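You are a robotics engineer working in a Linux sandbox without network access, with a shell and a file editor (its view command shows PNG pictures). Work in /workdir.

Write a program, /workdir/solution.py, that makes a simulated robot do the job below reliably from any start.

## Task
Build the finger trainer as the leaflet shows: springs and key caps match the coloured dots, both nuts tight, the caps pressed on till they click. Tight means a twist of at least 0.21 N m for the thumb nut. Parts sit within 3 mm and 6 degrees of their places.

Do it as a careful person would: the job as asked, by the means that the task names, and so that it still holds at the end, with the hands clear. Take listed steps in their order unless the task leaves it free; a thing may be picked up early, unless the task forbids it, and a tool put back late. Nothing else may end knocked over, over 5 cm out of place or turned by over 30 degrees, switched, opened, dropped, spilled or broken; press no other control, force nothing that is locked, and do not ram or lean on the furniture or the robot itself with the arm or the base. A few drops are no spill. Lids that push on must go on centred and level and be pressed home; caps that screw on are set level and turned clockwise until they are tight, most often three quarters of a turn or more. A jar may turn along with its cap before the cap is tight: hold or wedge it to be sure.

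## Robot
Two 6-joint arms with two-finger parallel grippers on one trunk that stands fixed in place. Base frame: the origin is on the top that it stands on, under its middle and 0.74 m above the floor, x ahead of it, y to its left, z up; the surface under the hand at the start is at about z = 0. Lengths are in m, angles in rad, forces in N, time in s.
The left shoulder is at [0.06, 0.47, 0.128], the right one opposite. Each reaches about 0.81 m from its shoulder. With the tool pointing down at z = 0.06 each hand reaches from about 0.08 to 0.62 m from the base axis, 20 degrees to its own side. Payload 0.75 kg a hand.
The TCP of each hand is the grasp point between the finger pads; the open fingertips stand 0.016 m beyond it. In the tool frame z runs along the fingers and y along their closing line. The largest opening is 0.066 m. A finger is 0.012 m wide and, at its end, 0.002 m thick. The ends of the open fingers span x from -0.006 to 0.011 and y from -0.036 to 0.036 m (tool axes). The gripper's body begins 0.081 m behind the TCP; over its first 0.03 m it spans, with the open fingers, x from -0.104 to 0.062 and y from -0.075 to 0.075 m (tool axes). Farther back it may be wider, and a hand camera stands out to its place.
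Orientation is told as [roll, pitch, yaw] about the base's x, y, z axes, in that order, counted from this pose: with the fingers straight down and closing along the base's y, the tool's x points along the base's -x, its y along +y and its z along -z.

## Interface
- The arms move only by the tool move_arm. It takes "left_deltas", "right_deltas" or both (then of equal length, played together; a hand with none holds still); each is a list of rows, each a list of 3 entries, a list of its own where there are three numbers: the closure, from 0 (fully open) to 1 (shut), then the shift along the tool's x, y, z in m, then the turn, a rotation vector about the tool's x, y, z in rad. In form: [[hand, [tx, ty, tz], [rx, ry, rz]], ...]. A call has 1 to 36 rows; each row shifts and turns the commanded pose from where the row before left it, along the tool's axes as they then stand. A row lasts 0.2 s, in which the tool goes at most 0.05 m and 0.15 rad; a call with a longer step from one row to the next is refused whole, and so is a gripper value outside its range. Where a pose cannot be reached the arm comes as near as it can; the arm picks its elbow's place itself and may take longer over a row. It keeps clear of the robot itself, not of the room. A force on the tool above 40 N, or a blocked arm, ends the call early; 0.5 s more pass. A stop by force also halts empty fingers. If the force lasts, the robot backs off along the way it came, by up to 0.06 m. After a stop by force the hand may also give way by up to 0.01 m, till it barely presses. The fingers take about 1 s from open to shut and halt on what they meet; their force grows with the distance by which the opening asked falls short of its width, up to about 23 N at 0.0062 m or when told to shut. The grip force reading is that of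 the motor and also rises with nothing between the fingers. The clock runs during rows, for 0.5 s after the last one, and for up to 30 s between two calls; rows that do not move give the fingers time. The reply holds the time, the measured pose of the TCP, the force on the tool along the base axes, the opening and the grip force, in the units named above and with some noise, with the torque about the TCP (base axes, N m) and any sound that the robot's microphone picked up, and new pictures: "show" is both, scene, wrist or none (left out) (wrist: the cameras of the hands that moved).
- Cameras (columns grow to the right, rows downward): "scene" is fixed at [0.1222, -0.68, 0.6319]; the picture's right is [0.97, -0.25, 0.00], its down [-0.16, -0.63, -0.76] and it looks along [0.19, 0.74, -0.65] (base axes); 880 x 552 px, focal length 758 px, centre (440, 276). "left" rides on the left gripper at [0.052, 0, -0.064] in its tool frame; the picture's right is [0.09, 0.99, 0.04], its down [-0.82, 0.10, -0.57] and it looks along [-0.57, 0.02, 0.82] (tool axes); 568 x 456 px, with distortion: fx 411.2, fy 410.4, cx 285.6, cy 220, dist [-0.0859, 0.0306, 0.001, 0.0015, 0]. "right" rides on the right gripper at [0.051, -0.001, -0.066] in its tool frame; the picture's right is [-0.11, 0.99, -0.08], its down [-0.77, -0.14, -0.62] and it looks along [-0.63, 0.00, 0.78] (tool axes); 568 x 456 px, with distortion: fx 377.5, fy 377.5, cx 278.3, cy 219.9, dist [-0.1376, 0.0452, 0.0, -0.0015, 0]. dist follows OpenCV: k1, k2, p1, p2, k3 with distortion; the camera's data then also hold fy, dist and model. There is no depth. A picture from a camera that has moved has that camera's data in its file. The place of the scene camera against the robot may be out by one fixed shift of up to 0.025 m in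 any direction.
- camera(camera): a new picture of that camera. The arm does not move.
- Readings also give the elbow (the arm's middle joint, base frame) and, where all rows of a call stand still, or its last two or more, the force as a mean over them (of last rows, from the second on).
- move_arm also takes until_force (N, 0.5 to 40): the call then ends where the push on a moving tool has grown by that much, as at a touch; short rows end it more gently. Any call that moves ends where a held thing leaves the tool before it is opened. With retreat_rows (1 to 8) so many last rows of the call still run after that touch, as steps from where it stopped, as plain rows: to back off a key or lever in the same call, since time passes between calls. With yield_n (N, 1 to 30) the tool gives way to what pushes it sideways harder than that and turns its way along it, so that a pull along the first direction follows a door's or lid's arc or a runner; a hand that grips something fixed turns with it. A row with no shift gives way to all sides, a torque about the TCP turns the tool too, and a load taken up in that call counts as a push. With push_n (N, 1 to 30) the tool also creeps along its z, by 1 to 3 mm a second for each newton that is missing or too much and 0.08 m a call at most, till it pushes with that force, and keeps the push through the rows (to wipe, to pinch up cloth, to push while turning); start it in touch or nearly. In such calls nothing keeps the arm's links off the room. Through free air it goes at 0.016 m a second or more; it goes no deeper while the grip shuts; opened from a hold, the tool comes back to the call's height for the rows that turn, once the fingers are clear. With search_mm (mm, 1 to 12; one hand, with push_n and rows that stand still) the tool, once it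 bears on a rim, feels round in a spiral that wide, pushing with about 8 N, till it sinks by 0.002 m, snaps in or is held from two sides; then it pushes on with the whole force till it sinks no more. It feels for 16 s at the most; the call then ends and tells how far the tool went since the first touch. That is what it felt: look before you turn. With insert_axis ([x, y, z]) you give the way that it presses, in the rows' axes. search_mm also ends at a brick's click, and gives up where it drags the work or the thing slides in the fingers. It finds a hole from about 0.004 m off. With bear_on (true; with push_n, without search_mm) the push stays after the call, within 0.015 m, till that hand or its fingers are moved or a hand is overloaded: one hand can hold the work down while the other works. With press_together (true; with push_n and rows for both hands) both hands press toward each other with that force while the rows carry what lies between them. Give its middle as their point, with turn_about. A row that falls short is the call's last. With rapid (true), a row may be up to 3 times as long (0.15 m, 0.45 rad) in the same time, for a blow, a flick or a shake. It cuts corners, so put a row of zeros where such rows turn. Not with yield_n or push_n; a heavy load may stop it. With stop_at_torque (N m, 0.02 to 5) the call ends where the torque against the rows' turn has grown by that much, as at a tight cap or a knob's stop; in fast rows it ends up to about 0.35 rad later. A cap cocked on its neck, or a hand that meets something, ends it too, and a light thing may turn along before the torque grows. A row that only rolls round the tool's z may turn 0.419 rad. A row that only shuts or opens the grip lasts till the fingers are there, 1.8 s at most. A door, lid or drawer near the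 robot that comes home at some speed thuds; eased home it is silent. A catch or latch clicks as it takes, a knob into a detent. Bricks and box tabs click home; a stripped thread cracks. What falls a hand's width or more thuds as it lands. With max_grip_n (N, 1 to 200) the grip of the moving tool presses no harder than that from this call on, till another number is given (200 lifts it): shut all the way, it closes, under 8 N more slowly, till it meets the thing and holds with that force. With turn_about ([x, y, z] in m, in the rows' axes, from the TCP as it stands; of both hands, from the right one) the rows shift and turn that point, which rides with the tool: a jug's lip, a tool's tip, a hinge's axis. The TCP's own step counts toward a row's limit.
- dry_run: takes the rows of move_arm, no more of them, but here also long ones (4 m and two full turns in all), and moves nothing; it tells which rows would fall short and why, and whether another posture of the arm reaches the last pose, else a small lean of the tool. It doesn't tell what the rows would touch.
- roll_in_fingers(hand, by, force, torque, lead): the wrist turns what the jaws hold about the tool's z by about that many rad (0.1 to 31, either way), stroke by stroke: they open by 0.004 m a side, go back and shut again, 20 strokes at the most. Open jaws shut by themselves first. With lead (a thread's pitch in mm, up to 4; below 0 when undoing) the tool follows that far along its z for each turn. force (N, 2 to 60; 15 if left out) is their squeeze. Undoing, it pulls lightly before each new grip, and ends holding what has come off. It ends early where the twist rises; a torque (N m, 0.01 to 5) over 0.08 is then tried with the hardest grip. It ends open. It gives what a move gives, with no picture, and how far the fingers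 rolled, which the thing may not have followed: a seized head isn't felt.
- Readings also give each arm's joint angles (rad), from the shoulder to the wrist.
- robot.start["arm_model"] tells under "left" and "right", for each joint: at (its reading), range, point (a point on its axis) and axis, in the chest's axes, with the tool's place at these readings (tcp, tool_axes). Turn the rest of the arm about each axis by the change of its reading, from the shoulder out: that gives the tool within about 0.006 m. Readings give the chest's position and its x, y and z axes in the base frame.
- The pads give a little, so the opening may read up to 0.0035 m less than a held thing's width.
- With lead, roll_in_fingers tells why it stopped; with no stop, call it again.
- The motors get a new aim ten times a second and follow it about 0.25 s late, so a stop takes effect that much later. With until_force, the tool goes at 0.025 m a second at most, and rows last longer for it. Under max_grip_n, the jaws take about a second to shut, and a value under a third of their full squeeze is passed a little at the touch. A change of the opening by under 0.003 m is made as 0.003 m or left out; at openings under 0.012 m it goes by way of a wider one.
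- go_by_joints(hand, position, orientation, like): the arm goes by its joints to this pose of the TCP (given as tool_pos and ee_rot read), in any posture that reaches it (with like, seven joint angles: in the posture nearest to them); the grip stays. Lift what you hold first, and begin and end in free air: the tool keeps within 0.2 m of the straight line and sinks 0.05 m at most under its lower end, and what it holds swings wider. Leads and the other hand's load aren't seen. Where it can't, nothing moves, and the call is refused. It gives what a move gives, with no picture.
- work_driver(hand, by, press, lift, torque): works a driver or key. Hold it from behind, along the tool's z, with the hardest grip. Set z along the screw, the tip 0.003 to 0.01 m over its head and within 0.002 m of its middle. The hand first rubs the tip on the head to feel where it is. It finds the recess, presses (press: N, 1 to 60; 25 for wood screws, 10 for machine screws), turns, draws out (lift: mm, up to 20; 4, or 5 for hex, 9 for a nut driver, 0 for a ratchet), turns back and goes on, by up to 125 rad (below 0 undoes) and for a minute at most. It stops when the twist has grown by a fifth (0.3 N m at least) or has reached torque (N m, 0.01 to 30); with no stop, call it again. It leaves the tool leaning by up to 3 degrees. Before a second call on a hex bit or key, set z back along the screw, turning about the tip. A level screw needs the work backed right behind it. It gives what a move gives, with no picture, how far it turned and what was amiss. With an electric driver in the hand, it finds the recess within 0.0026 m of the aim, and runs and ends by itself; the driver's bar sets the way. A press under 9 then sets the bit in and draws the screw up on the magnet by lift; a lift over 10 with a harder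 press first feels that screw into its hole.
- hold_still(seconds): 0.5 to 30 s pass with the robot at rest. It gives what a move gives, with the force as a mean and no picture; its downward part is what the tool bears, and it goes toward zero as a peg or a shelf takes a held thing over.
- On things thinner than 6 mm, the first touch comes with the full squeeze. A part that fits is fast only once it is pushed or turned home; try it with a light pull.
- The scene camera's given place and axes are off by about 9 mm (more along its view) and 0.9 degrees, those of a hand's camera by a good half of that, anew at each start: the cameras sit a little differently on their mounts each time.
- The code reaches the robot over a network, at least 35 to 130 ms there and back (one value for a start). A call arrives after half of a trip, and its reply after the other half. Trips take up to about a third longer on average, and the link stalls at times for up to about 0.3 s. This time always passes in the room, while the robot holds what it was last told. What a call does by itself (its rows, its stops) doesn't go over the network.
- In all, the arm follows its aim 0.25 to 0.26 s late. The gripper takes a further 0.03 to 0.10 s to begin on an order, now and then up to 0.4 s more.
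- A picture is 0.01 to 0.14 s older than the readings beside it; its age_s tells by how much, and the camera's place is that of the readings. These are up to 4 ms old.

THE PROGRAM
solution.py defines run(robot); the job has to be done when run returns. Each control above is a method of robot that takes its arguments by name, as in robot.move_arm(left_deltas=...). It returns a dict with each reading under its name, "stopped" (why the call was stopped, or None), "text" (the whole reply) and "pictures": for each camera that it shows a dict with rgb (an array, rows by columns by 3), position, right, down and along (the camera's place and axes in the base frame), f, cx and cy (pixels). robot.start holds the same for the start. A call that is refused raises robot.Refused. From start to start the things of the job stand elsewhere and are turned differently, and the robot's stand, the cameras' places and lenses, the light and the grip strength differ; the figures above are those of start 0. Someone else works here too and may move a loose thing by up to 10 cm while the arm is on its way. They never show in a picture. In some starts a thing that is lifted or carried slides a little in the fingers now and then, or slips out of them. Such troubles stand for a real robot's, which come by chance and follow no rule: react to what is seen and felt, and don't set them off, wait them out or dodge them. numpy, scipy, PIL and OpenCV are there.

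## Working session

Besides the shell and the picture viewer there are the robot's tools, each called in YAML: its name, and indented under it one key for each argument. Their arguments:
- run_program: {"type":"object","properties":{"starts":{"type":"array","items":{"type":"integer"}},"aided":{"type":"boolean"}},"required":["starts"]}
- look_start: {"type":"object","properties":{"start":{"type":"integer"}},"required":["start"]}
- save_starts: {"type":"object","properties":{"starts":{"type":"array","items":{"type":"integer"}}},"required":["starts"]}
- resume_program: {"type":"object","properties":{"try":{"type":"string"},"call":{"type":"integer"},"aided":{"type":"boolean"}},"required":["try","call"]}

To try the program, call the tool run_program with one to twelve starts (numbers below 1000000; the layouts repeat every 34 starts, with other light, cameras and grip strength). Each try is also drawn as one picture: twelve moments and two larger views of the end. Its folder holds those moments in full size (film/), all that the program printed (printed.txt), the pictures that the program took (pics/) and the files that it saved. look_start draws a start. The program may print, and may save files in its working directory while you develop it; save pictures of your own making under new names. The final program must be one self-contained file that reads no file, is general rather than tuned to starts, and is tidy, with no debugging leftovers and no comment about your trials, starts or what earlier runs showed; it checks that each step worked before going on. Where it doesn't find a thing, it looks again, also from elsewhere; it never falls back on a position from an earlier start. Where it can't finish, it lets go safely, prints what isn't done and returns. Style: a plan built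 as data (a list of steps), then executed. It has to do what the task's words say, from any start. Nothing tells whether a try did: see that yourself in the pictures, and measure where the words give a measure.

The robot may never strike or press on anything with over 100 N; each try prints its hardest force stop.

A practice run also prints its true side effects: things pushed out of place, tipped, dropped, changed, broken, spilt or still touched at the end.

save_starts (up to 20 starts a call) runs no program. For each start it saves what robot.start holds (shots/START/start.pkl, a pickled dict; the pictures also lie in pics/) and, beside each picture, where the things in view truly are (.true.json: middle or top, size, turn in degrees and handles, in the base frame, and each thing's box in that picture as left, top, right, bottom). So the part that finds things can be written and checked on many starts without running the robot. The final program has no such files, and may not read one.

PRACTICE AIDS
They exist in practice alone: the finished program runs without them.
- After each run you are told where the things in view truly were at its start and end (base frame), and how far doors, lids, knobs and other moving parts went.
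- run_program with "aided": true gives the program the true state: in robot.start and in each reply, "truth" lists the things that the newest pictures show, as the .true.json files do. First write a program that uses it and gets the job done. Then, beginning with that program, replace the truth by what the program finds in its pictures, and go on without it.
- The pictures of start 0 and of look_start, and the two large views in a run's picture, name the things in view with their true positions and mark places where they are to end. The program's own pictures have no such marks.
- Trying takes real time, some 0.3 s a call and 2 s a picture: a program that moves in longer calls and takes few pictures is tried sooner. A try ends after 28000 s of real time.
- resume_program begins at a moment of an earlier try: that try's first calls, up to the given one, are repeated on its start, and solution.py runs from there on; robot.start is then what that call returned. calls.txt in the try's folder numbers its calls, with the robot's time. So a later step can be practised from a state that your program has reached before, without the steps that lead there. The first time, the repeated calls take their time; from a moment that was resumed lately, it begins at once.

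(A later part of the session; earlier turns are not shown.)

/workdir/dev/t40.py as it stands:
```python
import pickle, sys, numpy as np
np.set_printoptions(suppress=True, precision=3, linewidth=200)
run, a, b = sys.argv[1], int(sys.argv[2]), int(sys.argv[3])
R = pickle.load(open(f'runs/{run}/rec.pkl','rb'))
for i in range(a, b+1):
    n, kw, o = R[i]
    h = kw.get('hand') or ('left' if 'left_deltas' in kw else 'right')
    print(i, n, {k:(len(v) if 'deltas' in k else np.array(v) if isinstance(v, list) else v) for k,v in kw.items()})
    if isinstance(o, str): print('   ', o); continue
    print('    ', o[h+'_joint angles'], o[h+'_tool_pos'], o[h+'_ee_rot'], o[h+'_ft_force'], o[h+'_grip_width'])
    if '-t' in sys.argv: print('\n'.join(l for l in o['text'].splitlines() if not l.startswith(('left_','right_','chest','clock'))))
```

```bash
cd /workdir && cat src/f_world.py src/g_grasps.py
```

```text
# ------------------------------------------------------ a model of the table

COLOURS = ("black", "blue", "green", "red", "yellow")
HUES = {"red": 355, "yellow": 45, "green": 120, "blue": 220}
KIT = ([(kind, colour) for kind in ("spring", "cap") for colour in COLOURS]
       + [("plunger", "plain")] * 5 + [("spacer", "plain")] * 2 + [("nut", "yellow")] * 2 + [("plate", "plain")])
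LEAST_MERIT = {"spring": 0.45, "plunger": 0.42, "spacer": 0.42, "nut": 0.5, "cap": 0.58}
RACK_FLOOR = 3 * MM
STICKS = np.array([[-85, 70, 0], [85, 70, 0]]) * MM  # they carry the plate; in the rack's frame
LEVEL_SPREAD = [1e-4, 1e-4, 0.03, 4 * MM, 4 * MM, 0.05 * MM]
NEAR_SPREAD = [0.02] * 3 + [1 * MM] * 3
TOPPLED_SPREAD = [0.1, 0.1, 0.001, 2 * MM, 2 * MM, 2 * MM]


@dataclass(eq=False)
class Thing:
    kind: str
    shape: object
    pose: np.ndarray
    colour: str = "plain"
    merit: float = 1.0

    @property
    def middle(self):
        return apply(self.pose, self.shape.height / 2 * UP)

    @property
    def top(self):
        return apply(self.pose, self.shape.height * UP)[2]

    @property
    def toppled(self):
        return self.pose[2, 2] < 0.99

    @property
    def size(self):
        """The radius of a ball around the middle that holds it."""
        return np.hypot(self.shape.radius, self.shape.height / 2)

    def distance(self, points):
        return self.shape.distance(apply(invert(self.pose), points))


def colour_name(rgb, ground):
    """Names a colour that was seen against a ground of the given brightness."""
    hue, saturation, value = cv2.cvtColor(np.float32([[rgb]]), cv2.COLOR_RGB2HSV)[0, 0]
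    if saturation < 0.3:
        return "black" if value < 0.72 * ground else "plain"
    return min(HUES, key=lambda name: abs((HUES[name] - hue + 180) % 360 - 180))


def colours_at(points, views):
    """The median colour of the points, in each view that shows any."""
    seen = [view.sample(uv)[view.shows(uv)] for view in views for uv in [view.project(points)]]
    return [np.median(colours, 0) for colours in seen if len(colours)] or [np.zeros(3)]


def colour_of(thing, views):
    colours = []
    for view in views:
        rim = apply(thing.pose, thing.shape.outline(apply(invert(thing.pose), view.eye))[:, :3])
        colours += colours_at(rim + 0.13 * (thing.middle - rim), [view])
    ground = colours_at(circle(thing.middle, thing.size + 10 * MM)[:, :3], views)
    thing.hsv = cv2.cvtColor(np.float32([[np.median(colours, 0)]]), cv2.COLOR_RGB2HSV)[0, 0] / (1, 1, np.median(ground, 0).max())  # DEV
    return colour_name(np.median(colours, 0), np.median(ground, 0).max())


def best_views(views, point, count=6):
    return sorted((view for view in views if view.shows(view.project(point))),
                  key=lambda view: length(view.eye - point))[:count]


def resting(shape, rotation, floor):
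    """The pose of a round part that is turned so, has its middle over the origin and touches the floor."""
    z, r = shape.profile.T
    lowest = np.min((z - shape.height / 2) * rotation[2, 2] - r * length(rotation[2, :2]))
    return frame(rotation, (floor - lowest) * UP - rotation[:, 2] * shape.height / 2)


def level_spread(pose, yaw, shift):
    """The covariance, in the pose's own axes, of a thing that can only turn and shift on a level floor."""
    axes = np.kron(np.eye(2), pose[:3, :3])
    return axes.T @ np.diag(np.square([0.002, 0.002, yaw, shift, shift, 0.1 * MM])) @ axes


def standing_turns(kind):
    return [np.eye(3)] + [about_y(np.pi)] * (kind == "nut")


def lying_turns(kind, step):
    """The ways in which a part lies flat on a floor; a plunger rests on its collar and its pin."""
    return [about_z(yaw * DEG) @ about_y((103 if kind == "plunger" else 90) * DEG) for yaw in range(0, 360, step)]


def toppled_turns(kind):
    """The ways in which a part may lie, or lean on something, when it does not stand level."""
    turns = [(tilt, yaw) for tilt in (55, 67, 79, 91, 103) for yaw in range(0, 360, 10)]
    if kind != "plunger":
        turns = [(90, yaw) for yaw in range(0, 180, 10)]
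        turns += [(tilt, yaw) for tilt in (22, 45, 68) for yaw in range(0, 360, 15)]
    return [about_z(yaw * DEG) @ about_y(tilt * DEG) for tilt, yaw in turns]


def end_for_end(part):
    return part.pose @ frame(about_y(np.pi), part.shape.height * UP)


def top_shade(shape, pose, views):
    """How bright the middle of a part's top is against the rest of that end: low for a hole, None if unseen."""
    top = shape.height * UP
    shades = [np.sum(colours_at(apply(pose, circle(top, 0.15 * shape.radius)[:, :3]), [view]))
              / (np.sum(colours_at(apply(pose, circle(top, 0.55 * shape.radius)[:, :3]), [view])) + 1)
              for view in views if unit(apply(invert(pose), view.eye) - top)[2] > 0.3]
    return np.median(shades) if shades else None


def turn_cap_right(cap, views):
    """A cap's outline is much the same either way up; its hole tells which end is the foot."""
    top, foot = (top_shade(cap.shape, pose, views) or 0.62 for pose in (cap.pose, end_for_end(cap)))
    cap.shade = top, foot  # DEV
    if top < foot:
        cap.pose = end_for_end(cap)


def common_print(points, views):
    """For a grid of points, how much pattern the views have in common there: most if it lies on a printed face."""
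    uvs = [view.project(points) for view in views]
    shown = np.array([view.shows(uv) for view, uv in zip(views, uvs)])
    shades = [np.log(view.sample(uv).sum(2) + 30) for view, uv in zip(views, uvs)]
    patterns = shown * [shade - cv2.GaussianBlur(shade, (0, 0), 3) for shade in shades]
    return (patterns.sum(0) ** 2 - (patterns ** 2).sum(0)) / (shown.sum(0) ** 2 + 1)


class World:
    """Where things are: the mat, the rack, the leaflet, the base, the loose parts and those already mounted."""

    def __init__(self, base, scale):
        self.base, self.scale, self.shapes = base, scale, kit_shapes(scale)
        self.mat_top = base[2, 3] - self.shapes["base"].height
        self.table = self.mat_top - self.shapes["mat"].height
        self.mat, self.leaflet, self.holders = None, None, []
        self.loose, self.mounted, self.fast, self.letdowns = [], {}, set(), []

    @property
    def parts(self):
        return self.loose + list(self.mounted.values())

    def on_base(self, point):
        """A pose on the base, from a point of the drawing."""
        return self.base @ frame(None, self.scale * np.asarray(point))

    @property
    def plate_is_on(self):
        return any(part.kind == "plate" for part in self.mounted.values())

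    def outline(self, eye):
        """The base's outline, with the plate's once that is on."""
        plate = self.shapes["plate"].outline(eye) + np.pad(self.scale * PLATE_SEAT, (0, 4))
        return np.concatenate([base_outline(self.scale, eye)] + [plate] * self.plate_is_on)

    def dot_colours(self, views):
        """The colour of each dot, in the order of the pegs."""
        votes = collections.Counter()
        for (index, dot), view in itertools.product(enumerate(DOTS), views):
            inside, ring = (colours_at(apply(self.on_base(dot), circle(0, radius * self.scale)[:, :3]), [view])[0]
                            for radius in (2 * MM, 5.6 * MM))
            votes[index, colour_name(inside, ring.max())] += 1
        log('dots', dict(votes))  # DEV
        return max(itertools.permutations(COLOURS), key=lambda order: sum(votes[pair] for pair in enumerate(order)))

    def move_base(self, base):
        base = nudged(self.base, step_to(self.base, base) * (0, 0, 1, 1, 1, 0))
        for part in self.mounted.values():
            part.pose = base @ invert(self.base) @ part.pose
        self.base = base

    def solids(self, *but):
        fixed = {"base": [-BASE_THICKNESS * UP], "rest": [PALM_REST], "stud": STUDS, "peg": PEGS}
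        things = [Thing(kind, self.shapes[kind], self.on_base(point)) for kind in fixed for point in fixed[kind]]
        things += [self.mat, self.leaflet] + self.holders + self.parts
        return [thing for thing in things if thing and thing not in but]

    def hidden(self, *but):
        """A test for points that lie behind known things."""
        def test(points, eye):
            middle, reach = points.mean(0), np.ptp(points, axis=0).max() + 0.13
            near = [thing for thing in self.solids(*but) if thing.distance(middle) < reach]
            return behind(lambda way: np.min([np.ones(way.shape[:-1])] + [thing.distance(way) for thing in near], 0),
                          points, eye, 0.13)
        return test

    def edge_field(self, views):
        return EdgeField(views, (0.06, -0.43, self.table), (0.62, 0.43, self.table + 0.09))

    def is_taken(self, thing, *but):
        return any(other.distance(thing.middle) < 4 * MM for other in self.solids(*but))

    def candidates(self, edges, kind, poses, spread, count):
        """Things of a kind that the views seem to show, where nothing else is known to be."""
        shape, found = self.shapes[kind], []
        for _, pose in edges.search(shape.outline, poses, 8 * count):
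            thing = Thing(kind, shape, pose)
            views = best_views(edges.views, thing.middle) if isinstance(shape, Turned) else edges.views
            if len(found) < count and len(views) > 1 and (kind == "mat" or not self.is_taken(thing)):
                fit = fit_pose(shape.outline, pose, spread, views, (4, 3, 2, 2))
                thing.pose, thing.merit = fit.pose, fit.merit
                if isinstance(shape, Turned):
                    thing.colour = colour_of(thing, views)
                found.append(thing)
        return found

    def find_slab(self, edges, kind, floor, yaws):
        poses = [frame(about_z(yaw * DEG), floor * UP) for yaw in yaws]
        found = self.candidates(edges, kind, poses, LEVEL_SPREAD, 4)
        best = max(found, key=lambda thing: thing.merit, default=None)
        log('slab', kind, np.sort([t.merit for t in found])[::-1], best and best.middle * 1e3)  # DEV
        return best if best and best.merit > 0.25 else None

    def find_base_again(self, edges):
        poses = [frame(about_z(yaw * DEG) @ self.base[:3, :3], self.base[2, 3] * UP) for yaw in np.arange(-60, 61, 1.5)]
        guesses = [self.base] + [pose for _, pose in edges.search(self.outline, poses, 3)]
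        fit = max((fit_pose(self.outline, guess, LEVEL_SPREAD, best_views(edges.views, guess[:3, 3]))
                   for guess in guesses), key=lambda fit: fit.support)
        log('base again', step_to(self.base, fit.pose) * 1e3, fit.support)  # DEV
        if fit.support < 0.25:
            raise Trouble("the base is not to be seen")
        self.move_base(fit.pose)

    def is_still_there(self, thing, views):
        fit = fit_pose(thing.shape.outline, thing.pose, NEAR_SPREAD, best_views(views, thing.middle), (4, 3, 2, 2))
        return fit.merit > 0.7 * thing.merit

    def refit(self, part, views):
        """Finds from close views how a part lies, even if it has rolled; a fit that rests on a floor counts more."""
        shape, hidden, (x, y, _) = part.shape, self.hidden(part), part.middle
        tilts = [(axis, [-0.3, 0, 0.3]) for axis in (0, 1)]
        guesses = [guess for pose in (part.pose, end_for_end(part))
                   for guess in variations(pose, along(pose[:3, 2], part.middle), *tilts)]
        fits = [free := best_fit(shape.outline, guesses, TOPPLED_SPREAD, views, hidden)]
        edges = EdgeField(views, (x - 0.06, y - 0.06, self.table), (x + 0.06, y + 0.06, self.table + 0.06))
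        ways = standing_turns(part.kind), lying_turns(part.kind, 10)
        for floor, turns in itertools.product((self.table, self.mat_top), ways):
            poses = [resting(shape, rotation, floor) for rotation in turns]
            nearest = max(poses, key=lambda pose: pose[:3, 2] @ free.pose[:3, 2])
            guesses = [pose for _, pose in edges.search(shape.outline, poses, 5)]
            for pose in guesses + [shifted(nearest, replace(part, pose=free.pose).middle * (1, 1, 0))]:
                if not self.is_taken(replace(part, pose=pose), part):
                    fits.append(best_fit(shape.outline, [pose], level_spread(pose, 0.1, 2 * MM), views, hidden))
        return max(fits, key=lambda fit: fit.merit + 0.04 * (fit is not free))

    def centre_on_pin(self, seat, views):
        """The plungers have play in the plate, so a cap's seat is put where its plunger's pin is seen."""
        plunger = min((part for part in self.mounted.values() if part.kind == "plunger"),
                      key=lambda part: part.distance(self.on_base(seat.point)[:3, 3]))
        spread = [0.02, 0.02, 0.001, 0.7 * MM, 0.7 * MM, 0.4 * MM]
        fit = fit_pose(plunger.shape.outline, plunger.pose, spread, views, (5, 4, 3, 2, 2), self.hidden(plunger))
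        log('  pin', apply(invert(plunger.pose) @ fit.pose, plunger.shape.height * UP)[:2] * 1e3, round(fit.support, 2))  # DEV
        if fit.support > 0.3:
            seat.point[:2] = apply(invert(self.base) @ fit.pose, plunger.shape.height * UP)[:2] / self.scale

    def check_seat(self, seat, views):
        """Notes whether a seat holds its part, where the views leave no doubt."""
        part = self.mounted.get(seat) or Thing(seat.kind, self.shapes[seat.kind], self.on_base(seat.point), seat.colour)
        fit = fit_pose(part.shape.outline, part.pose, NEAR_SPREAD, views, (5, 4, 3, 2, 2), self.hidden(part))
        log('  seat', seat.kind, seat.colour, seat in self.mounted, step_to(part.pose, fit.pose) * 1e3, round(fit.support, 2), round(fit.weakest, 2), fit.points)  # DEV
        if seat in self.mounted and fit.points > 40 and fit.support < 0.25:
            del self.mounted[seat]
            self.fast.discard(seat)
        elif self.missing()[seat.kind, seat.colour] and fit.support > 0.45:
            self.mounted[seat] = part

    def find_leaflet(self, views):
        """The leaflet leans back on its stand, somewhere behind the mat."""
        shape, cell, found = self.shapes["leaflet"], 3 * MM, []
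        grid = lattice(np.arange(-0.35, 0.35, cell), np.arange(0, 0.13, cell), [0])[:, :, 0]
        views = [view for view in views if view.eye[0] > self.mat.middle[0]]
        for gap, yaw in itertools.product(np.arange(0, 0.07, cell), np.arange(177, 183.1, 1.5)):
            foot = self.mat.pose @ frame(about_z(yaw * DEG) @ about_x(60 * DEG), (0, -self.mat.shape.half[1] - gap, 0))
            score = common_print(apply(foot, grid), views).sum(1)
            score = ndimage.uniform_filter(score, int(2 * shape.half[0] / cell), mode="constant")
            found.append((score.max(), foot @ frame(None, (grid[score.argmax(), 0, 0], shape.half[1], -shape.height))))
        self.leaflet = Thing("leaflet", shape, max(found, key=lambda pair: pair[0])[1])
        log('leaflet', apply(invert(self.mat.pose) @ self.leaflet.pose, (0, -shape.half[1], shape.height)) * 1e3, max(found, key=lambda pair: pair[0])[0])  # DEV

    def find_furniture(self, edges):
        self.mat = self.find_slab(edges, "mat", self.table, np.arange(70, 110, 0.6))
        rack = self.find_slab(edges, "rack", self.mat_top, np.arange(70, 110, 1.2))
        if not (self.mat and rack):
            raise Trouble("the mat and its rack are not to be seen")
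        self.find_leaflet(edges.views)
        self.holders = [rack] + [Thing("stick", self.shapes["stick"], rack.pose @ frame(None, self.scale * stick))
                                 for stick in STICKS]

    def update(self, views):
        """Forgets what is no longer in its place, and looks for whatever is missing, the likelier ways first."""
        edges = self.edge_field(views)
        self.find_base_again(edges)
        if not self.holders:
            self.find_furniture(edges)
        self.loose = [part for part in self.loose if self.is_still_there(part, views)]
        for floor in (self.holders[-1].top, self.mat_top, self.table):
            if self.missing()["plate", "plain"]:
                plate = self.find_slab(edges, "plate", floor, np.arange(0, 360, 1.5))
                self.loose += [plate] if plate and plate.merit > 0.55 else []
        tops = [thing.top for thing in self.solids() if thing.kind in ("base", "plate", "rack")]
        for floors, standing in itertools.product(([self.table, self.mat_top], tops), (True, False)):
            self.find_round_parts(edges, floors, standing)

    def missing(self):
        known = [(part.kind, part.colour) for part in self.parts]
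        return collections.Counter(KIT) - collections.Counter(known)

    def letdowns_at(self, thing):
        """How often such a part was believed to be at that place, and then not got."""
        return sum(other.kind == thing.kind and length(other.middle - thing.middle) < 8 * MM for other in self.letdowns)

    def find_round_parts(self, edges, floors, standing):
        spread = [0.005, 0.005, 0.001, 2 * MM, 2 * MM, 0.3 * MM] if standing else TOPPLED_SPREAD
        found = []
        for kind in sorted({kind for kind, _ in self.missing()} - {"plate"}):
            turns = standing_turns(kind) if standing else toppled_turns(kind)
            between = [self.mat_top + RACK_FLOOR if standing else np.mean(floors)] * (kind == "plunger")
            for floor in floors + between:
                poses = [resting(self.shapes[kind], rotation, floor) for rotation in turns]
                found += self.candidates(edges, kind, poses, spread, 14)
        for thing in sorted(found, key=lambda thing: 0.15 * self.letdowns_at(thing) - thing.merit):
            wanted = self.missing()[thing.kind, thing.colour] and not self.is_taken(thing)
            if wanted and thing.merit > (LEAST_MERIT[thing.kind] if standing else 0.33):
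                self.loose.append(thing)
                if thing.kind == "cap":
                    turn_cap_right(thing, best_views(edges.views, thing.middle))
                log('found', thing.kind, thing.colour, thing.middle * 1e3, round(np.degrees(angle_between(thing.pose[:3, 2], UP))), round(thing.merit, 2))  # DEV
# ------------------------------------------------------------------ grasps

PAD = np.array([3.3, 0, 9.5]) * MM
GRIP_HEIGHT = {"spring": 22, "plunger": 25, "spacer": 27, "nut": 9.5, "cap": 9, "plate": 2.5}
REVERSIBLE = ("spring", "spacer")
HOVER, SWEEP = 0.045, 2.85
RELAY_COST, MOST_COST = 2.5, 40.0

# The gripper's rail, camera, housing and wrist, as boxes in the tool's frame.
HAND_BOXES = np.array([[(-23, -78, -100), (23, 78, -74)], [(38, -14, -100), (63, 14, -72)],
                       [(-104, -24, -135), (-23, 24, -92)], [(-40, -35, -235), (40, 35, -100)]]) * MM


@dataclass
class Move:
    """One arm takes a part from its start to a target, with a grasp: the tool's pose in the part's frame."""
    arm: Arm
    start: np.ndarray
    grasp: np.ndarray
    opening: float
    target: np.ndarray
    cost: float


def grip_width(thing):
    if isinstance(thing.shape, Slab):
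        return 2 * thing.shape.half[1]
    return 2 * max(thing.shape.walls, key=lambda wall: wall[1] - wall[0])[2]


@functools.lru_cache(None)
def hand_points(opening):
    points = []
    for side in (-1, 1):
        corners = finger_corners(opening, side)
        for first, last, count in zip(corners, corners[1:], (9, 3, 2)):
            for section in np.linspace(first, last, count, endpoint=False):
                for a, b in zip(section, np.roll(section, 1, 0)):
                    points += list(np.linspace(a, b, int(length(b - a) / (9 * MM)) + 1, endpoint=False))
    for low, high in HAND_BOXES:
        grid = lattice(*(np.linspace(a, b, int((b - a) / (16 * MM)) + 2) for a, b in zip(low, high)))
        points += list(grid[np.any((grid == low) | (grid == high), -1)])
    return np.array(points)


def crowding(world, poses, opening, part):
    """For each tool pose, a cost that grows as the hand comes near anything but the part."""
    local = hand_points(round(opening, 4))
    points = poses[:, None, :3, 3] + np.einsum("nij,pj->npi", poses[:, :3, :3], local)
    margins = np.minimum(0.1 * (FINGER[0, 0] - local[:, 2]), 10 * MM)
    gaps = [np.min(gap - margins, 1) + 3 * MM for gap in (points[..., 2] - world.table, world.leaflet.distance(points))]
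    rows, columns = np.nonzero(points[..., 2] < world.table + 0.135)
    points, margins = points[rows, columns], margins[columns]

    def least(chosen, values):
        result = np.ones(len(poses))
        np.minimum.at(result, rows[chosen], values)
        return result

    for thing in world.solids(part, world.leaflet):
        flat = isinstance(thing.shape, Slab)
        near = np.nonzero(points[:, 2] < thing.middle[2] + (thing.shape.height if flat else thing.size) + 0.025)[0]
        near = near[length(points[near] - thing.middle) < thing.size + 0.025]
        gaps.append(least(near, thing.distance(points[near]) - margins[near]) + (3 * MM if flat else -3 * MM))
    gaps = np.array(gaps)
    cost = np.sum(np.exp(-gaps / (3 * MM)), 0) + 10 * np.clip(1 - gaps[0] / (3 * MM), 0, None)

    # What stands to the sides of the mat is not modelled, so the hand would rather not reach out there low down.
    intrusion = np.min([np.abs(apply(invert(world.mat.pose), points)[:, 0]) - world.mat.shape.half[0] - 12 * MM,
                        length(points[:, :2] - poses[rows, :2, 3]) - 20 * MM, world.table + 0.125 - points[:, 2]], 0)
    return cost + 2 * np.tanh(np.maximum(-least(slice(None), -intrusion), 0) / 0.03)


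def pose_costs(world, arm, poses, opening, part):
    """What it costs to work at each tool pose, coming down on it from above."""
    raised = frame(None, HOVER * UP) @ poses
    costs = np.full(poses.shape[:-2], np.inf)
    able = arm.reaches(poses) & arm.reaches(raised, LEAST_SPARE_REACH) & (poses[..., 2, 2] < -0.15)
    if able.any():
        poses = poses[able]
        q, lean = arm.linkage.joints(poses), angle_between(poses[:, :3, 2], -UP)
        costs[able] = (crowding(world, poses, opening, part) + lean ** 2 + 0.02 * q[:, 5] ** 2 + 0.1 * q[:, 3] ** 2
                       + np.exp(-arm.linkage.spare_reach(poses) / 0.012))
    return costs


def spins(part):
    """The turns about its axis that leave a part as it is."""
    angles = np.arange(0, 360, 10) if isinstance(part.shape, Turned) else [0]
    return np.array([frame(about_z(angle * DEG)) for angle in angles])


def grasps_of(world, part, toppled):
    """Grasps that pitch the hand about its closing line; a spin of the part gives the others."""
    pitches = np.r_[-170:-80:15, -80:81:5, 95:171:15] if toppled else np.arange(-40, 41, 10)
    heights = GRIP_HEIGHT[part.kind] + 4.5 * (part.kind == "plunger") * (np.abs(pitches) > 100)  # clear of its collar
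    grasps = [frame(about_y(pitch * DEG) @ DOWN, height * world.scale * MM * UP)
              @ frame(None, -PAD - (abs(pitch) > 35) * 2.5 * MM * UP) for pitch, height in zip(pitches, heights)]
    if part.kind == "plate":
        grasps += [frame(about_z(np.pi)) @ grasp for grasp in grasps]
    return np.array(grasps)


def stroke_start(arm, nut):
    """The tool's pose for turning a nut: upright around it, with the wrist wound back."""
    q = arm.linkage.joints(frame(DOWN, nut.pose[:3, 3] + (FINGER[0, 0] + 5.5 * MM) * UP))
    return arm.linkage.pose(np.r_[q[:5], arm.offsets[5] - SWEEP])


def relay_poses(world, part, toppled):
    """Poses on free spots between the arms, at which a part can change hands or be gripped anew."""
    spots = lattice(np.arange(0.15, 0.45, 0.005), np.arange(-0.25, 0.25, 0.005), [world.mat_top]).reshape(-1, 3)
    inside = -outside(*(np.abs(apply(invert(world.mat.pose), spots)[:, :2]) - world.mat.shape.half).T)
    room = np.min([thing.distance(spots + 8 * MM * UP) for thing in world.solids(part, world.mat)], 0)
    merit = np.minimum(np.minimum(room, np.abs(inside) + 12 * MM), 0.04) - 0.08 * np.abs(spots[:, 1])
    merit += 0.016 * (inside > 0.025)  # parts show best against the mat
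    rotations, poses = [np.eye(3)] + lying_turns(part.kind, 60) * int(toppled), []
    for _ in range(3):
        best = merit.argmax()
        floor = world.mat_top if inside[best] > 0 else world.table
        poses += [shifted(resting(part.shape, rotation, floor), spots[best] * (1, 1, 0)) for rotation in rotations]
        merit[length(spots - spots[best]) < 0.12] = -1
    return poses


def next_move(world, arms, part, seat):
    """The first of the moves that bring a part to its seat at the least cost."""
    toppled = part.pose[2, 2] < 0.9
    grasps, turns = grasps_of(world, part, toppled), spins(part)
    width = grip_width(part)

    def costs_at(pose, room):
        tools = pose @ turns[None] @ grasps[:, None]
        return np.array([pose_costs(world, arm, tools, width + room, part) for arm in arms])

    starts = [part.pose] + [end_for_end(part)] * int(toppled and part.kind in REVERSIBLE)
    ways = list(itertools.product(starts, (12 * MM, 6 * MM)))
    picks = np.array([costs_at(pose, room) + 0.6 * (room < 10 * MM) for pose, room in ways])
    targets, drops = [seat], [costs_at(seat, 7 * MM).min(2)]
    sight = unit(PAD - arms[0].mount[:3, 3])
    drops[0] += 0.8 * (np.abs(grasps[:, 2, :3] @ sight) > np.cos(19 * DEG))  # seen end on, a slide would not show
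    if np.min(picks.min((0, 3)) + drops[0]) > picks.min() + RELAY_COST:
        relays = relay_poses(world, part, toppled)
        there = np.array([costs_at(pose, 12 * MM).min(2) for pose in relays])
        onward = np.min(there + drops[0], (1, 2))
        onward = np.minimum(onward, np.min(np.min(there[:, None] + there, (2, 3)) + RELAY_COST + onward, 1))
        onward += [0.7 * (world.mat.distance(pose[:3, 3]) > 0.016) for pose in relays]
        targets += relays
        drops += list(there + RELAY_COST + onward[:, None, None])
    totals = picks[:, None] + np.array(drops)[..., None]
    way, target, arm, grasp, spin = np.unravel_index(totals.argmin(), totals.shape)
    pose, room = ways[way]
    return Move(arms[arm], pose @ turns[spin], grasps[grasp], width + room, targets[target], totals.min())
```

```bash
cd /workdir && for s in 0 3 5 10 11 14 6 7 8 16 20 21; do echo "== $s"; grep -h -e TROUBLE -e WRENCHED -e SLID -e RELAY -e SURVEY runs/022_start$s/log.txt | sed 's/  */ /g' | cut -c1-170 | head -24; done
```

```text
== 0
[51 142] SURVEY 1 missing {}
[658 1034] WRENCHED 0.38 tips 5.6 23
[781 1250] WRENCHED 0.36 tips 4.2 16
[887 1425] TROUBLE mount blue cap the cap does not go into its place
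[937 1526] SURVEY 2 missing {}
== 3
[51 138] SURVEY 1 missing {}
[141 287] TROUBLE mount red spring the spring is not where it was
[171 360] SURVEY 2 missing {}
[289 516] in hand [-0. -0. -0. 0. 0. 0.] 0.69 0.59 71 0.0114 SLID
[364 614] in hand [ 0. -0. -0. 0. 0. 0.] 0.69 0.53 55 0.0114 SLID
[395 656] MOVE plunger plain left [527.56 62.53 19.08] tilt 74 pitch 95 cost 6.0 ('RELAY', array([0.35, 0.18, 0.02]), np.float64(-0.22))
[586 923] in hand [ 0. -0. -0. -0. 0. 0.] 0.9 0.87 167 0.0498 SLID
[749 1144] WRENCHED 0.42 tips 4.9 3
[866 1322] WRENCHED 0.36 tips 4.4 10
== 5
[51 138] SURVEY 1 missing {}
[194 398] in hand [-0. -0. 0. 0. 0. -0.] 0.53 0.39 45 0.0169 SLID
[225 439] in hand [-0. 0. 0. 0. 0. -0.] 0.54 0.41 47 0.0169 SLID
[239 456] TROUBLE mount yellow spring the spring does not go into its place
[285 564] SURVEY 2 missing {('nut', 'yellow'): 1}
[478 841] in hand [ 0. 0. 0. -0. 0. 0.] 0.72 0.52 65 0.0166 SLID
[774 1234] WRENCHED 0.37 tips 3.8 18
[780 1247] TROUBLE mount yellow nut the nut is not to be seen
[809 1319] SURVEY 3 missing {}
[928 1526] WRENCHED 0.38 tips 5.2 12
== 10
[51 141] SURVEY 1 missing {}
[62 185] in hand [-0. 0. -0. -0. 0. 0.] 0.73 0.66 51 0.0179 SLID
[556 774] in hand [ 0. 0. -0. -0. 0. 0.] 0.73 0.54 60 0.0168 SLID
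[837 1144] WRENCHED 0.38 tips 4.1 19
[959 1354] WRENCHED 0.35 tips 4.4 13
[1105 1549] in hand [-0. 0. 0. 0. 0. 0.] 0.78 0.72 36 0.0237 SLID
== 11
[51 137] SURVEY 1 missing {}
[627 989] WRENCHED 0.35 tips 2.8 8
[744 1188] WRENCHED 0.37 tips 5.5 3
[865 1346] MOVE cap red right [ 513.05 -176.73 2.52] tilt 86 pitch 95 cost 5.6 ('RELAY', array([0.21, 0.13, 0.01]), np.float64(0.0))
== 14
[50 138] SURVEY 1 missing {}
[144 295] TROUBLE mount red spring the spring is not where it was
[173 363] SURVEY 2 missing {}
[437 733] in hand [-0. 0. -0. 0. 0. 0.] 0.7 0.51 51 0.0156 SLID
[486 792] TROUBLE mount spacer stopped in row 6 (left hand): the held thing left the tool; the commanded pose is now the measured one
[487 793] TROUBLE check_hand the spacer slipped out of the fingers
[491 804] TROUBLE audit the arm did not follow
[522 876] SURVEY 3 missing {}
[737 1235] WRENCHED 0.37 tips 5.0 3
[863 1448] WRENCHED 0.37 tips 3.4 16
== 6
[51 138] SURVEY 1 missing {}
[649 938] WRENCHED 0.36 tips 4.3 4
[757 1126] WRENCHED 0 tips 0.9 0
[797 1163] WRENCHED 0.36 tips 3.7 6
== 7
[51 136] SURVEY 1 missing {}
[322 532] MOVE plunger plain right [ 516.29 -188.57 15.15] tilt 73 pitch -95 cost 5.2 ('RELAY', array([0.24, 0.04, 0.02]), np.float64(-0.22))
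[387 661] TROUBLE mount spacer the spacer is not where it was
[417 729] SURVEY 2 missing {}
[806 1199] WRENCHED 0.38 tips 4.6 6
[912 1386] WRENCHED 0.37 tips 4.7 4
== 8
[51 137] SURVEY 1 missing {}
[175 339] in hand [-0. 0. 0. -0. 0. -0.] 0.65 0.59 53 0.0162 SLID
[175 339] TROUBLE mount yellow spring the spring cannot get to its place as it is held
[221 442] SURVEY 2 missing {}
[378 678] MOVE plunger plain right [533.19 -83.77 5.53] tilt 75 pitch 95 cost 5.5 ('RELAY', array([0.24, 0.1 , 0.02]), np.float64(-0.22))
[678 1109] TROUBLE tighten yellow nut the arm did not follow
[710 1183] SURVEY 3 missing {}
[730 1223] TROUBLE tighten yellow nut the nut is not where it was
[732 1230] TROUBLE audit the arm did not follow
[763 1301] SURVEY 4 missing {}
[784 1340] TROUBLE tighten yellow nut the nut is not where it was
[786 1347] TROUBLE audit the arm did not follow
[817 1420] SURVEY 5 missing {}
[839 1458] TROUBLE tighten yellow nut the nut is not where it was
[841 1465] TROUBLE audit the arm did not follow
[872 1538] SURVEY 6 missing {}
[893 1578] TROUBLE tighten yellow nut the nut is not where it was
[895 1585] TROUBLE audit the arm did not follow
[926 1658] SURVEY 7 missing {}
[947 1697] TROUBLE tighten yellow nut the nut is not where it was
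[949 1704] TROUBLE audit the arm did not follow
[980 1778] SURVEY 8 missing {}
== 16
[51 138] SURVEY 1 missing {}
[336 580] MOVE plunger plain left [528.14 35.76 6.58] tilt 77 pitch -95 cost 5.7 ('RELAY', array([0.27, 0.15, 0.02]), np.float64(-0.22))
[673 1070] WRENCHED 0.35 tips 3.5 19
[798 1268] WRENCHED 0.35 tips 3.9 15
== 20
[51 138] SURVEY 1 missing {}
[458 727] TROUBLE mount spacer the hand is far off its way
[505 827] SURVEY 2 missing {}
[708 1123] WRENCHED 0.37 tips 3.9 7
[819 1319] WRENCHED 0.35 tips 4.1 8
== 21
[51 138] SURVEY 1 missing {}
[332 553] MOVE plunger plain right [535.95 -50.3 5.34] tilt 69 pitch -95 cost 5.7 ('RELAY', array([ 0.28, -0.12, 0.01]), np.float64(-0.22))
[779 1140] WRENCHED 0.37 tips 3.5 11
[896 1327] WRENCHED 0.39 tips 3.1 9
```

```bash
cd /workdir && dev/lg 022_start0 781 975 | grep -v -e CHECKP | cut -c1-150
```

```text
[781 1250] wrench -2.191 0.038 0.33 10.6 [279.1 -159.7 87.5] 0.0252
[781 1250] WRENCHED 0.36 tips 4.2 16
[784 1255] STEP audit
[787 1265] base again [-0.02 0 -24.36 -0.46 2.61 -0.06] 0.5158162041976823
[787 1265] seat nut yellow True [1.39 -13.13 -0 -0.12 -0.05 -0.32] 0.78 0.71 299
[787 1265] seat nut yellow True [-4.12 6.22 -0 -0.21 -0.04 0.73] 0.73 0.64 216
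[787 1265] seat cap black False [-8.6 -0.15 -0 -0.14 1.13 0.09] 0.13 0.02 167
[787 1265] pin [-0.65 -0.23] 0.61
[787 1265] seat cap blue False [-1.35 2.06 0 0.01 0.66 -0.58] 0.12 0.03 166
[787 1265] pin [-0.57 -0.92] 0.58
[787 1265] seat cap green False [4.24 1.61 0 -0.1 -0.37 -0.81] 0.11 0.04 158
[787 1265] pin [-0.57 -0.94] 0.54
[787 1265] seat cap red False [3.3 -3.31 -0 -0.28 -1.13 0.29] 0.1 0.03 157
[787 1265] pin [-0.74 0.23] 0.46
[787 1265] seat cap yellow False [-2.26 0.09 -0 0.87 0.44 -2.27] 0.15 0.06 148
[787 1265] pin [-0.73 -0.13] 0.51
[787 1265] STEP mount black cap
[787 1265] MOVE cap black right [209.67 -286.82 15.66] tilt 0 pitch -10 cost 0.5 
[788 1278] hover [-0.04 -0.07 -0 0.18 -0 -0.02] 0.86 0.81 53
[796 1286] gripped 0.023 0.0236 23.0 [-5.43 -0.2 -2.18 0.17 -0.36 0.35]
[798 1294] in hand [-0.23 -3 0 0.03 -0.02 0.75] 0.83 0.73 33 0.023 
[798 1294] base [-0.8 0.17 1.15 0.27 0.11 0.15] 0.84 51
[813 1307] landed [0.91 0.64 0.92] 9.8
[814 1308] bear [2.52 -4.1 -1.92 -0.47 -0.26 0.1 ] 10.6
[815 1309] SOUND heard: snap
[815 1309] bear [0.88 -4.04 -0 -0.35 0.25 1.19] 12.8
[819 1315] placed [-2.14 -1.55 0 -1.05 0.79 -0.08] 0.78 0.6 55
[819 1315] STEP mount blue cap
[823 1334] inspected 13 [-3099.94 -24.56 236.19 1.42 -0.58 13.39] 90 0.78 0.72 178
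[823 1334] MOVE cap blue right [306.33 -335.79 10.36] tilt 90 pitch 60 cost 4.8 
[824 1351] hover [11.64 -0.21 -0.01 -0.03 0.29 -0.52] 0.72 0.36 56
[832 1359] gripped 0.0223 0.0236 22.8 [-0.99 2.77 4.56 -0.23 0.06 0.68]
[834 1367] slid? [1.05 -231.33 0.13 1.55 0.09 0.65] 0.55 0.67
[834 1367] in hand [-1.42 -5.37 0 0.43 -0.03 0.19] 0.73 0.36 33 0.0223 
[834 1367] base [-0.08 -0.18 1.87 -0.39 0.91 -0.08] 0.77 31
[848 1381] landed [-0.41 0.53 7.19] 12.8
[849 1384] slid? [0.07 -114.28 0 1.08 -0.07 0.62] 0.58 0.61
[849 1384] in hand [-1.53 -5.6 0 0.66 -0.05 0.67] 0.72 0.44 33 0.0223 
[849 1384] base [-0.51 -0.08 4.39 -0.32 0.93 0.09] 0.8 38
[859 1394] landed [-0.48 0.42 7.26] 7.1
[860 1396] slid? [0.88 -226.45 0.11 1.66 0.06 0.94] 0.55 0.62
[860 1396] in hand [-1.89 -5.83 0 0.61 0.01 0.6 ] 0.71 0.38 33 0.0223 
[860 1396] base [-0.71 -0.42 2.05 -0.47 0.73 0.1 ] 0.77 41
[873 1409] landed [-0.35 1.27 7.11] 8.3
[874 1412] slid? [0.68 -129.75 0.04 1.31 0.06 0.91] 0.55 0.62
[874 1412] in hand [-1.93 -4.9 0 0.65 -0.01 0.65] 0.72 0.38 33 0.0223 
[874 1412] base [-0.01 -0.18 0.12 0.06 0.24 -0.06] 0.78 32
[887 1425] landed [0.77 -0.8 7.38] 10.7
[887 1425] TROUBLE mount blue cap the cap does not go into its place
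[887 1425] STEP check_hand
[888 1426] STEP audit
[892 1438] base again [-0.02 -0.01 -3.25 -0.06 -0.64 0.03] 0.49322967737367496
[892 1438] seat nut yellow True [2.53 4.85 -0.01 0.33 -0.19 0.35] 0.71 0.63 201
[892 1438] seat nut yellow True [-2.88 10.92 0 -0.13 -0.11 1.17] 0.78 0.72 308
[892 1438] seat cap black True [-5.32 -24.03 -0.01 -0.08 0.43 0.96] 0.78 0.57 155
[892 1438] seat cap blue False [-2.49 -0.2 0 0.51 -0.07 -0.09] 0.18 0.08 144
[892 1438] pin [-0.48 -0.96] 0.54
[892 1438] seat cap green False [-0.34 -2.98 0 -0.86 0 -1.18] 0.14 0.07 120
[892 1438] pin [-0.43 -1.19] 0.57
[892 1438] seat cap red False [-4.97 -1.04 -0 -0.38 1.53 -0.39] 0.15 0.06 167
[892 1438] pin [-0.6 -0.53] 0.6
[892 1438] seat cap yellow False [-0.58 -3.33 0 -0.93 -0.73 -1.86] 0.18 0.12 171
[892 1438] pin [-0.6 -0.52] 0.58
[892 1438] STEP free_hand
[894 1453] in hand [-1.57 -4.43 0 0.82 0.02 0.75] 0.74 0.6 33 0.0223 
[912 1470] STEP survey
[937 1526] base again [-0.01 -0.02 -0.07 -0.03 -0.09 0 ] 0.48168999151360165
[937 1526] SURVEY 2 missing {}
[937 1526] STEP mount blue cap
[940 1545] inspected 11 [3125.69 0 -0.43 0.05 -2.87 11.81] 90 0.77 0.69 253
[940 1545] MOVE cap blue left [413.45 98.29 20.26] tilt 90 pitch 55 cost 3.7 
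[941 1566] hover [0.04 -0.1 -0 -0.05 0.38 0.12] 0.74 0.57 54
[949 1574] gripped 0.0223 0.0236 23.1 [-7.04 -3.04 -1.95 1.16 0.64 0.07]
[951 1580] in hand [-0.7 12.4 0 -0.18 -0.03 -0.88] 0.8 0.69 33 0.0223 
[951 1580] base [-0.57 0.1 -2.63 0.26 -0.03 0.26] 0.8 91
[968 1595] landed [0.91 0.09 1.18] 7.6
[969 1596] bear [-1.67 -0.03 -2.25 -0 0.22 0 ] 8.2
[970 1597] SOUND heard: snap
[970 1597] bear [-2.32 3.99 -1.18 -1 0.28 0.69] 11.1
[974 1605] placed [-0.55 2.57 0 0.47 1.14 -0.13] 0.76 0.6 55
[974 1605] STEP mount green cap
[974 1605] MOVE cap green right [306.95 -211.73 16.15] tilt 0 pitch -10 cost 0.5 
```

```bash
cd /workdir && dev/lg 022_start20 436 462 -s | grep -v -e CHECKP | cut -c1-150
```

```text
[436 703] sink [-0.05 0.81 40.03] [-1 5 -3] 7.2
[436 703] landed [0.74 0.33 40.03] 7.2
[437 705] in hand [12.38 -61.49 0.03 1.33 0.63 0.75] 0.74 0.54 62 0.0164 
[437 705] base [-0.08 0.1 -0.76 0.51 0.65 0.06] 0.72 25
[439 708] sink [-15.46 -0.45 71.04] [-3 -5 2] -3.3
[440 708] sink [-14.78 -0.29 69.14] [-3 -2 -0] -3.9
[441 709] sink [-12.8 -0.31 66.32] [-3 -4 2] -4.5
[442 710] sink [-12.4 -0.36 65.92] [-3 -4 2] -3.3
[443 711] sink [-11.78 -0.25 66.12] [-4 -5 1] 3.0
[444 711] sink [-11.13 -0.39 64.82] [-4 -7 2] 3.0
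[445 712] sink [-11.38 -0.19 59.01] [-1 1 -0] -2.9
[446 713] sink [-10.58 -0.36 59.31] [-2 -2 -0] 1.2
[447 714] sink [-10.33 -0.25 57.91] [-2 -2 -0] -0.2
[448 714] sink [-8.46 -0.26 57.8 ] [-4 -9 0] 13.7
[448 714] landed [-3.65 7.43 57.8 ] 13.7
[449 717] in hand [11.41 -61.97 0.01 1.35 0.63 0.76] 0.75 0.57 61 0.0164 
[449 717] base [-0.21 -0.12 1.38 0.72 0.4 0.01] 0.73 25
[451 719] sink [-15.29 -0.76 65.64] [2 8 1] -5.0
[452 720] sink [-14.9 -0.98 62.83] [4 12 1] -3.8
[453 721] sink [-13.8 -0.81 62.13] [2 10 1] -3.1
[454 722] sink [-13.43 -0.74 60.13] [2 12 1] -4.7
[455 722] sink [-11.74 -0.76 57.62] [2 12 1] -3.8
[456 723] sink [-10.79 -0.35 51.39] [6 9 -4] 3.9
[456 723] landed [-4.06 10.82 51.39] 3.9
[457 726] in hand [10.1 -54.53 -0 0.82 0.58 0.9 ] 0.71 0.58 61 0.0164 
[457 726] base [-0.05 0.04 0.27 0.55 0.68 0.07] 0.74 26
[458 727] TROUBLE mount spacer the hand is far off its way
[458 727] STEP check_hand
[459 728] STEP audit
```

```bash
cd /workdir && dev/lg 022_start20 395 436 -s | grep -v -e CHECKP | cut -c1-150 | tail -42; dev/lg 022_start20 462 560 | grep -v -e CHECKP -e ' seat ' | cut -c1-150; python dev/t40.py 022_start20 436 440
```

```text
[395 655] sink [0.1 -0.14 36.93] [2 -4 0] 3.4
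[396 656] sink [0.09 -0.29 34.82] [-3 -3 4] 4.8
[397 656] sink [-0.16 -0.26 33.33] [-1 -1 6] 4.4
[398 657] sink [-0.6 -0.14 30.23] [1 -1 2] 4.2
[399 658] sink [-0.32 0.14 28.14] [5 -2 1] 3.8
[400 659] sink [-0.58 0.31 24.44] [5 -2 -0] 4.0
[401 660] sink [-0.28 0.21 21.33] [5 -2 -2] 4.3
[402 660] sink [-0.3 0.2 16.43] [5 -2 -2] 3.1
[403 661] sink [0.02 -0.05 13.02] [6 -2 -3] 3.7
[404 662] sink [-0.56 -0.09 9.93] [8 -2 -3] 3.9
[405 663] sink [-0.5 -0.21 6.32] [5 -2 -1] 3.9
[406 663] sink [-0.61 -0.02 3.72] [5 -2 -1] 4.2
[407 664] sink [-0.49 -0 1.22] [5 -1 -1] 4.3
[408 665] sink [-0.52 0.13 0.12] [5 -1 -1] 7.1
[409 666] sink [-0.28 -0.02 0.02] [7 -0 -1] 11.5
[409 666] landed [-0.18 0.22 0.02] 11.5
[413 674] placed [2.38 2.35 -0 -0.11 -0.41 0.24] 0.72 0.55 78
[413 674] STEP mount spacer
[413 674] MOVE spacer plain left [355.5 189.98 19.69] tilt 0 pitch -20 cost 1.5 
[414 679] hover [0.4 0.05 -0 0.46 0.25 0.02] 0.71 0.57 88
[416 681] sink [-0.51 -0.1 9.93] [-1 4 -1] 3.4
[417 682] sink [0.25 0.42 8.43] [2 3 -1] 3.3
[418 683] sink [0.38 -0.02 5.71] [0 2 -5] 4.0
[419 684] sink [1.08 -0.21 2.59] [0 2 -4] 3.3
[420 684] sink [-0.19 -0.03 0.38] [0 2 -4] 3.6
[421 685] gripped 0.0164 0.0175 33.0 [0.35 0.08 1.46 0.01 1.45 0.97]
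[423 692] in hand [4.65 3.93 -0 0.14 0.49 0.39] 0.79 0.71 64 0.0164 
[423 692] base [-0.14 0.01 3.3 0.34 1.06 0.04] 0.71 24
[425 694] sink [-0.84 0.02 71.24] [-3 -2 2] -4.2
[426 695] sink [0.25 -0.05 70.94] [-4 -6 3] 3.9
[427 696] sink [0.75 -0.03 70.44] [-4 -8 3] 3.0
[428 697] sink [-0.84 0.09 58.72] [0 6 1] 0.4
[429 697] sink [-0.17 0.36 57.62] [0 5 1] 3.3
[430 698] sink [0.38 0.79 56.71] [0 3 1] 2.8
[431 699] sink [0.3 0.81 53.02] [-0 5 -1] 3.7
[432 700] sink [-0.01 0.89 46.82] [-0 8 -3] 1.9
[433 701] sink [0.11 0.94 45.52] [-1 8 -5] 0.3
[434 701] sink [-0.04 0.75 43.32] [0 10 -5] 3.1
[435 702] sink [-0.05 0.92 40.03] [-1 6 -3] 6.8
[436 703] sink [-0.05 0.81 40.03] [-1 5 -3] 7.2
[436 703] landed [0.74 0.33 40.03] 7.2
[463 740] base again [0 0 -1.98 0.15 0.45 -0.02] 0.6077922598800469
[463 740] STEP free_hand
[465 754] in hand [6.96 -62.65 0.01 1.45 0.51 0.7 ] 0.84 0.81 61 0.0164 
[479 770] placed [-0.64 2.82 -0 0.13 -0.12 0.25] 0.78 0.65 88
[479 770] STEP survey
[505 827] base again [-0 -0 -0.15 0.01 -0.34 0.01] 0.624054699056551
[505 827] SURVEY 2 missing {}
[505 827] STEP mount spacer
[505 827] MOVE spacer plain left [340 135 19.84] tilt 0 pitch -20 cost 1.4 
[506 839] hover [0.14 0.13 0 0.43 0.5 0.01] 0.71 0.6 88
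[514 847] gripped 0.0164 0.0175 32.8 [-0.1 -0.73 -2.67 1.1 0.92 1.47]
[516 852] in hand [-3.52 -1.04 0 -0.04 0.27 0.38] 0.79 0.65 62 0.0164 
[516 852] base [-0.09 -0.06 3.01 0.24 0.51 0.01] 0.73 25
[529 862] landed [0.11 -0.3 40.2 ] 6.8
[530 864] in hand [-1.74 -1.61 -0 0 0.32 0.4 ] 0.81 0.75 61 0.0161 
[530 864] base [-0.11 -0.06 1.4 0.32 0.39 0.01] 0.75 25
[556 885] landed [-0.43 -0.54 0.37] 8.3
[560 891] placed [-0.92 1.64 0 0.32 -0.39 0.04] 0.73 0.48 79
[560 891] STEP audit
436 move_arm {'left_deltas': 1}
     [1.15, 0.894, 0.0, 0.625, 0.175, 1.312, -0.428] [0.2872, -0.1202, 0.0981] [-0.035, -0.354, -1.553] [10.7, -17.6, 7.2] 0.0164
437 move_arm {'left_deltas': 9, 'show': 'wrist'}
     [1.152, 0.862, 0.0, 0.511, 0.162, 1.45, -0.408] [0.2841, -0.1117, 0.149] [-0.024, -0.354, -1.562] [3.0, -6.3, 4.2] 0.0164
438 move_arm {'left_deltas': 3}
     [1.155, 0.883, 0.0, 0.518, 0.152, 1.471, -0.403] [0.2813, -0.1076, 0.1328] [-0.037, -0.307, -1.559] [1.2, -2.5, 2.1] 0.0164
439 move_arm {'left_deltas': 1}
     [1.159, 0.883, 0.0, 0.529, 0.15, 1.47, -0.403] [0.2799, -0.1073, 0.1287] [-0.038, -0.298, -1.56] [-6.7, 15.5, -3.3] 0.0164
440 move_arm {'left_deltas': 1}
     [1.159, 0.897, 0.0, 0.511, 0.15, 1.477, -0.401] [0.2803, -0.108, 0.1268] [-0.038, -0.295, -1.558] [-7.1, 18.0, -3.9] 0.0164
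```

```bash
cd /workdir && ls runs/022_start0 | grep -v '^ck' ; cat runs/022_start0/printed.txt | tail -5; ls runs | tail -20
```

```text
calls.txt
film
film.png
ims.pkl
log.txt
pics
printed.txt
rec.pkl
solution.py
mount blue cap: the cap does not go into its place
The finger trainer is built.
021_start13
021_start14
021_start19
021_start2
021_start3
021_start4
021_start5
021_start9
022_start0
022_start10
022_start11
022_start14
022_start16
022_start20
022_start21
022_start3
022_start5
022_start6
022_start7
022_start8
```

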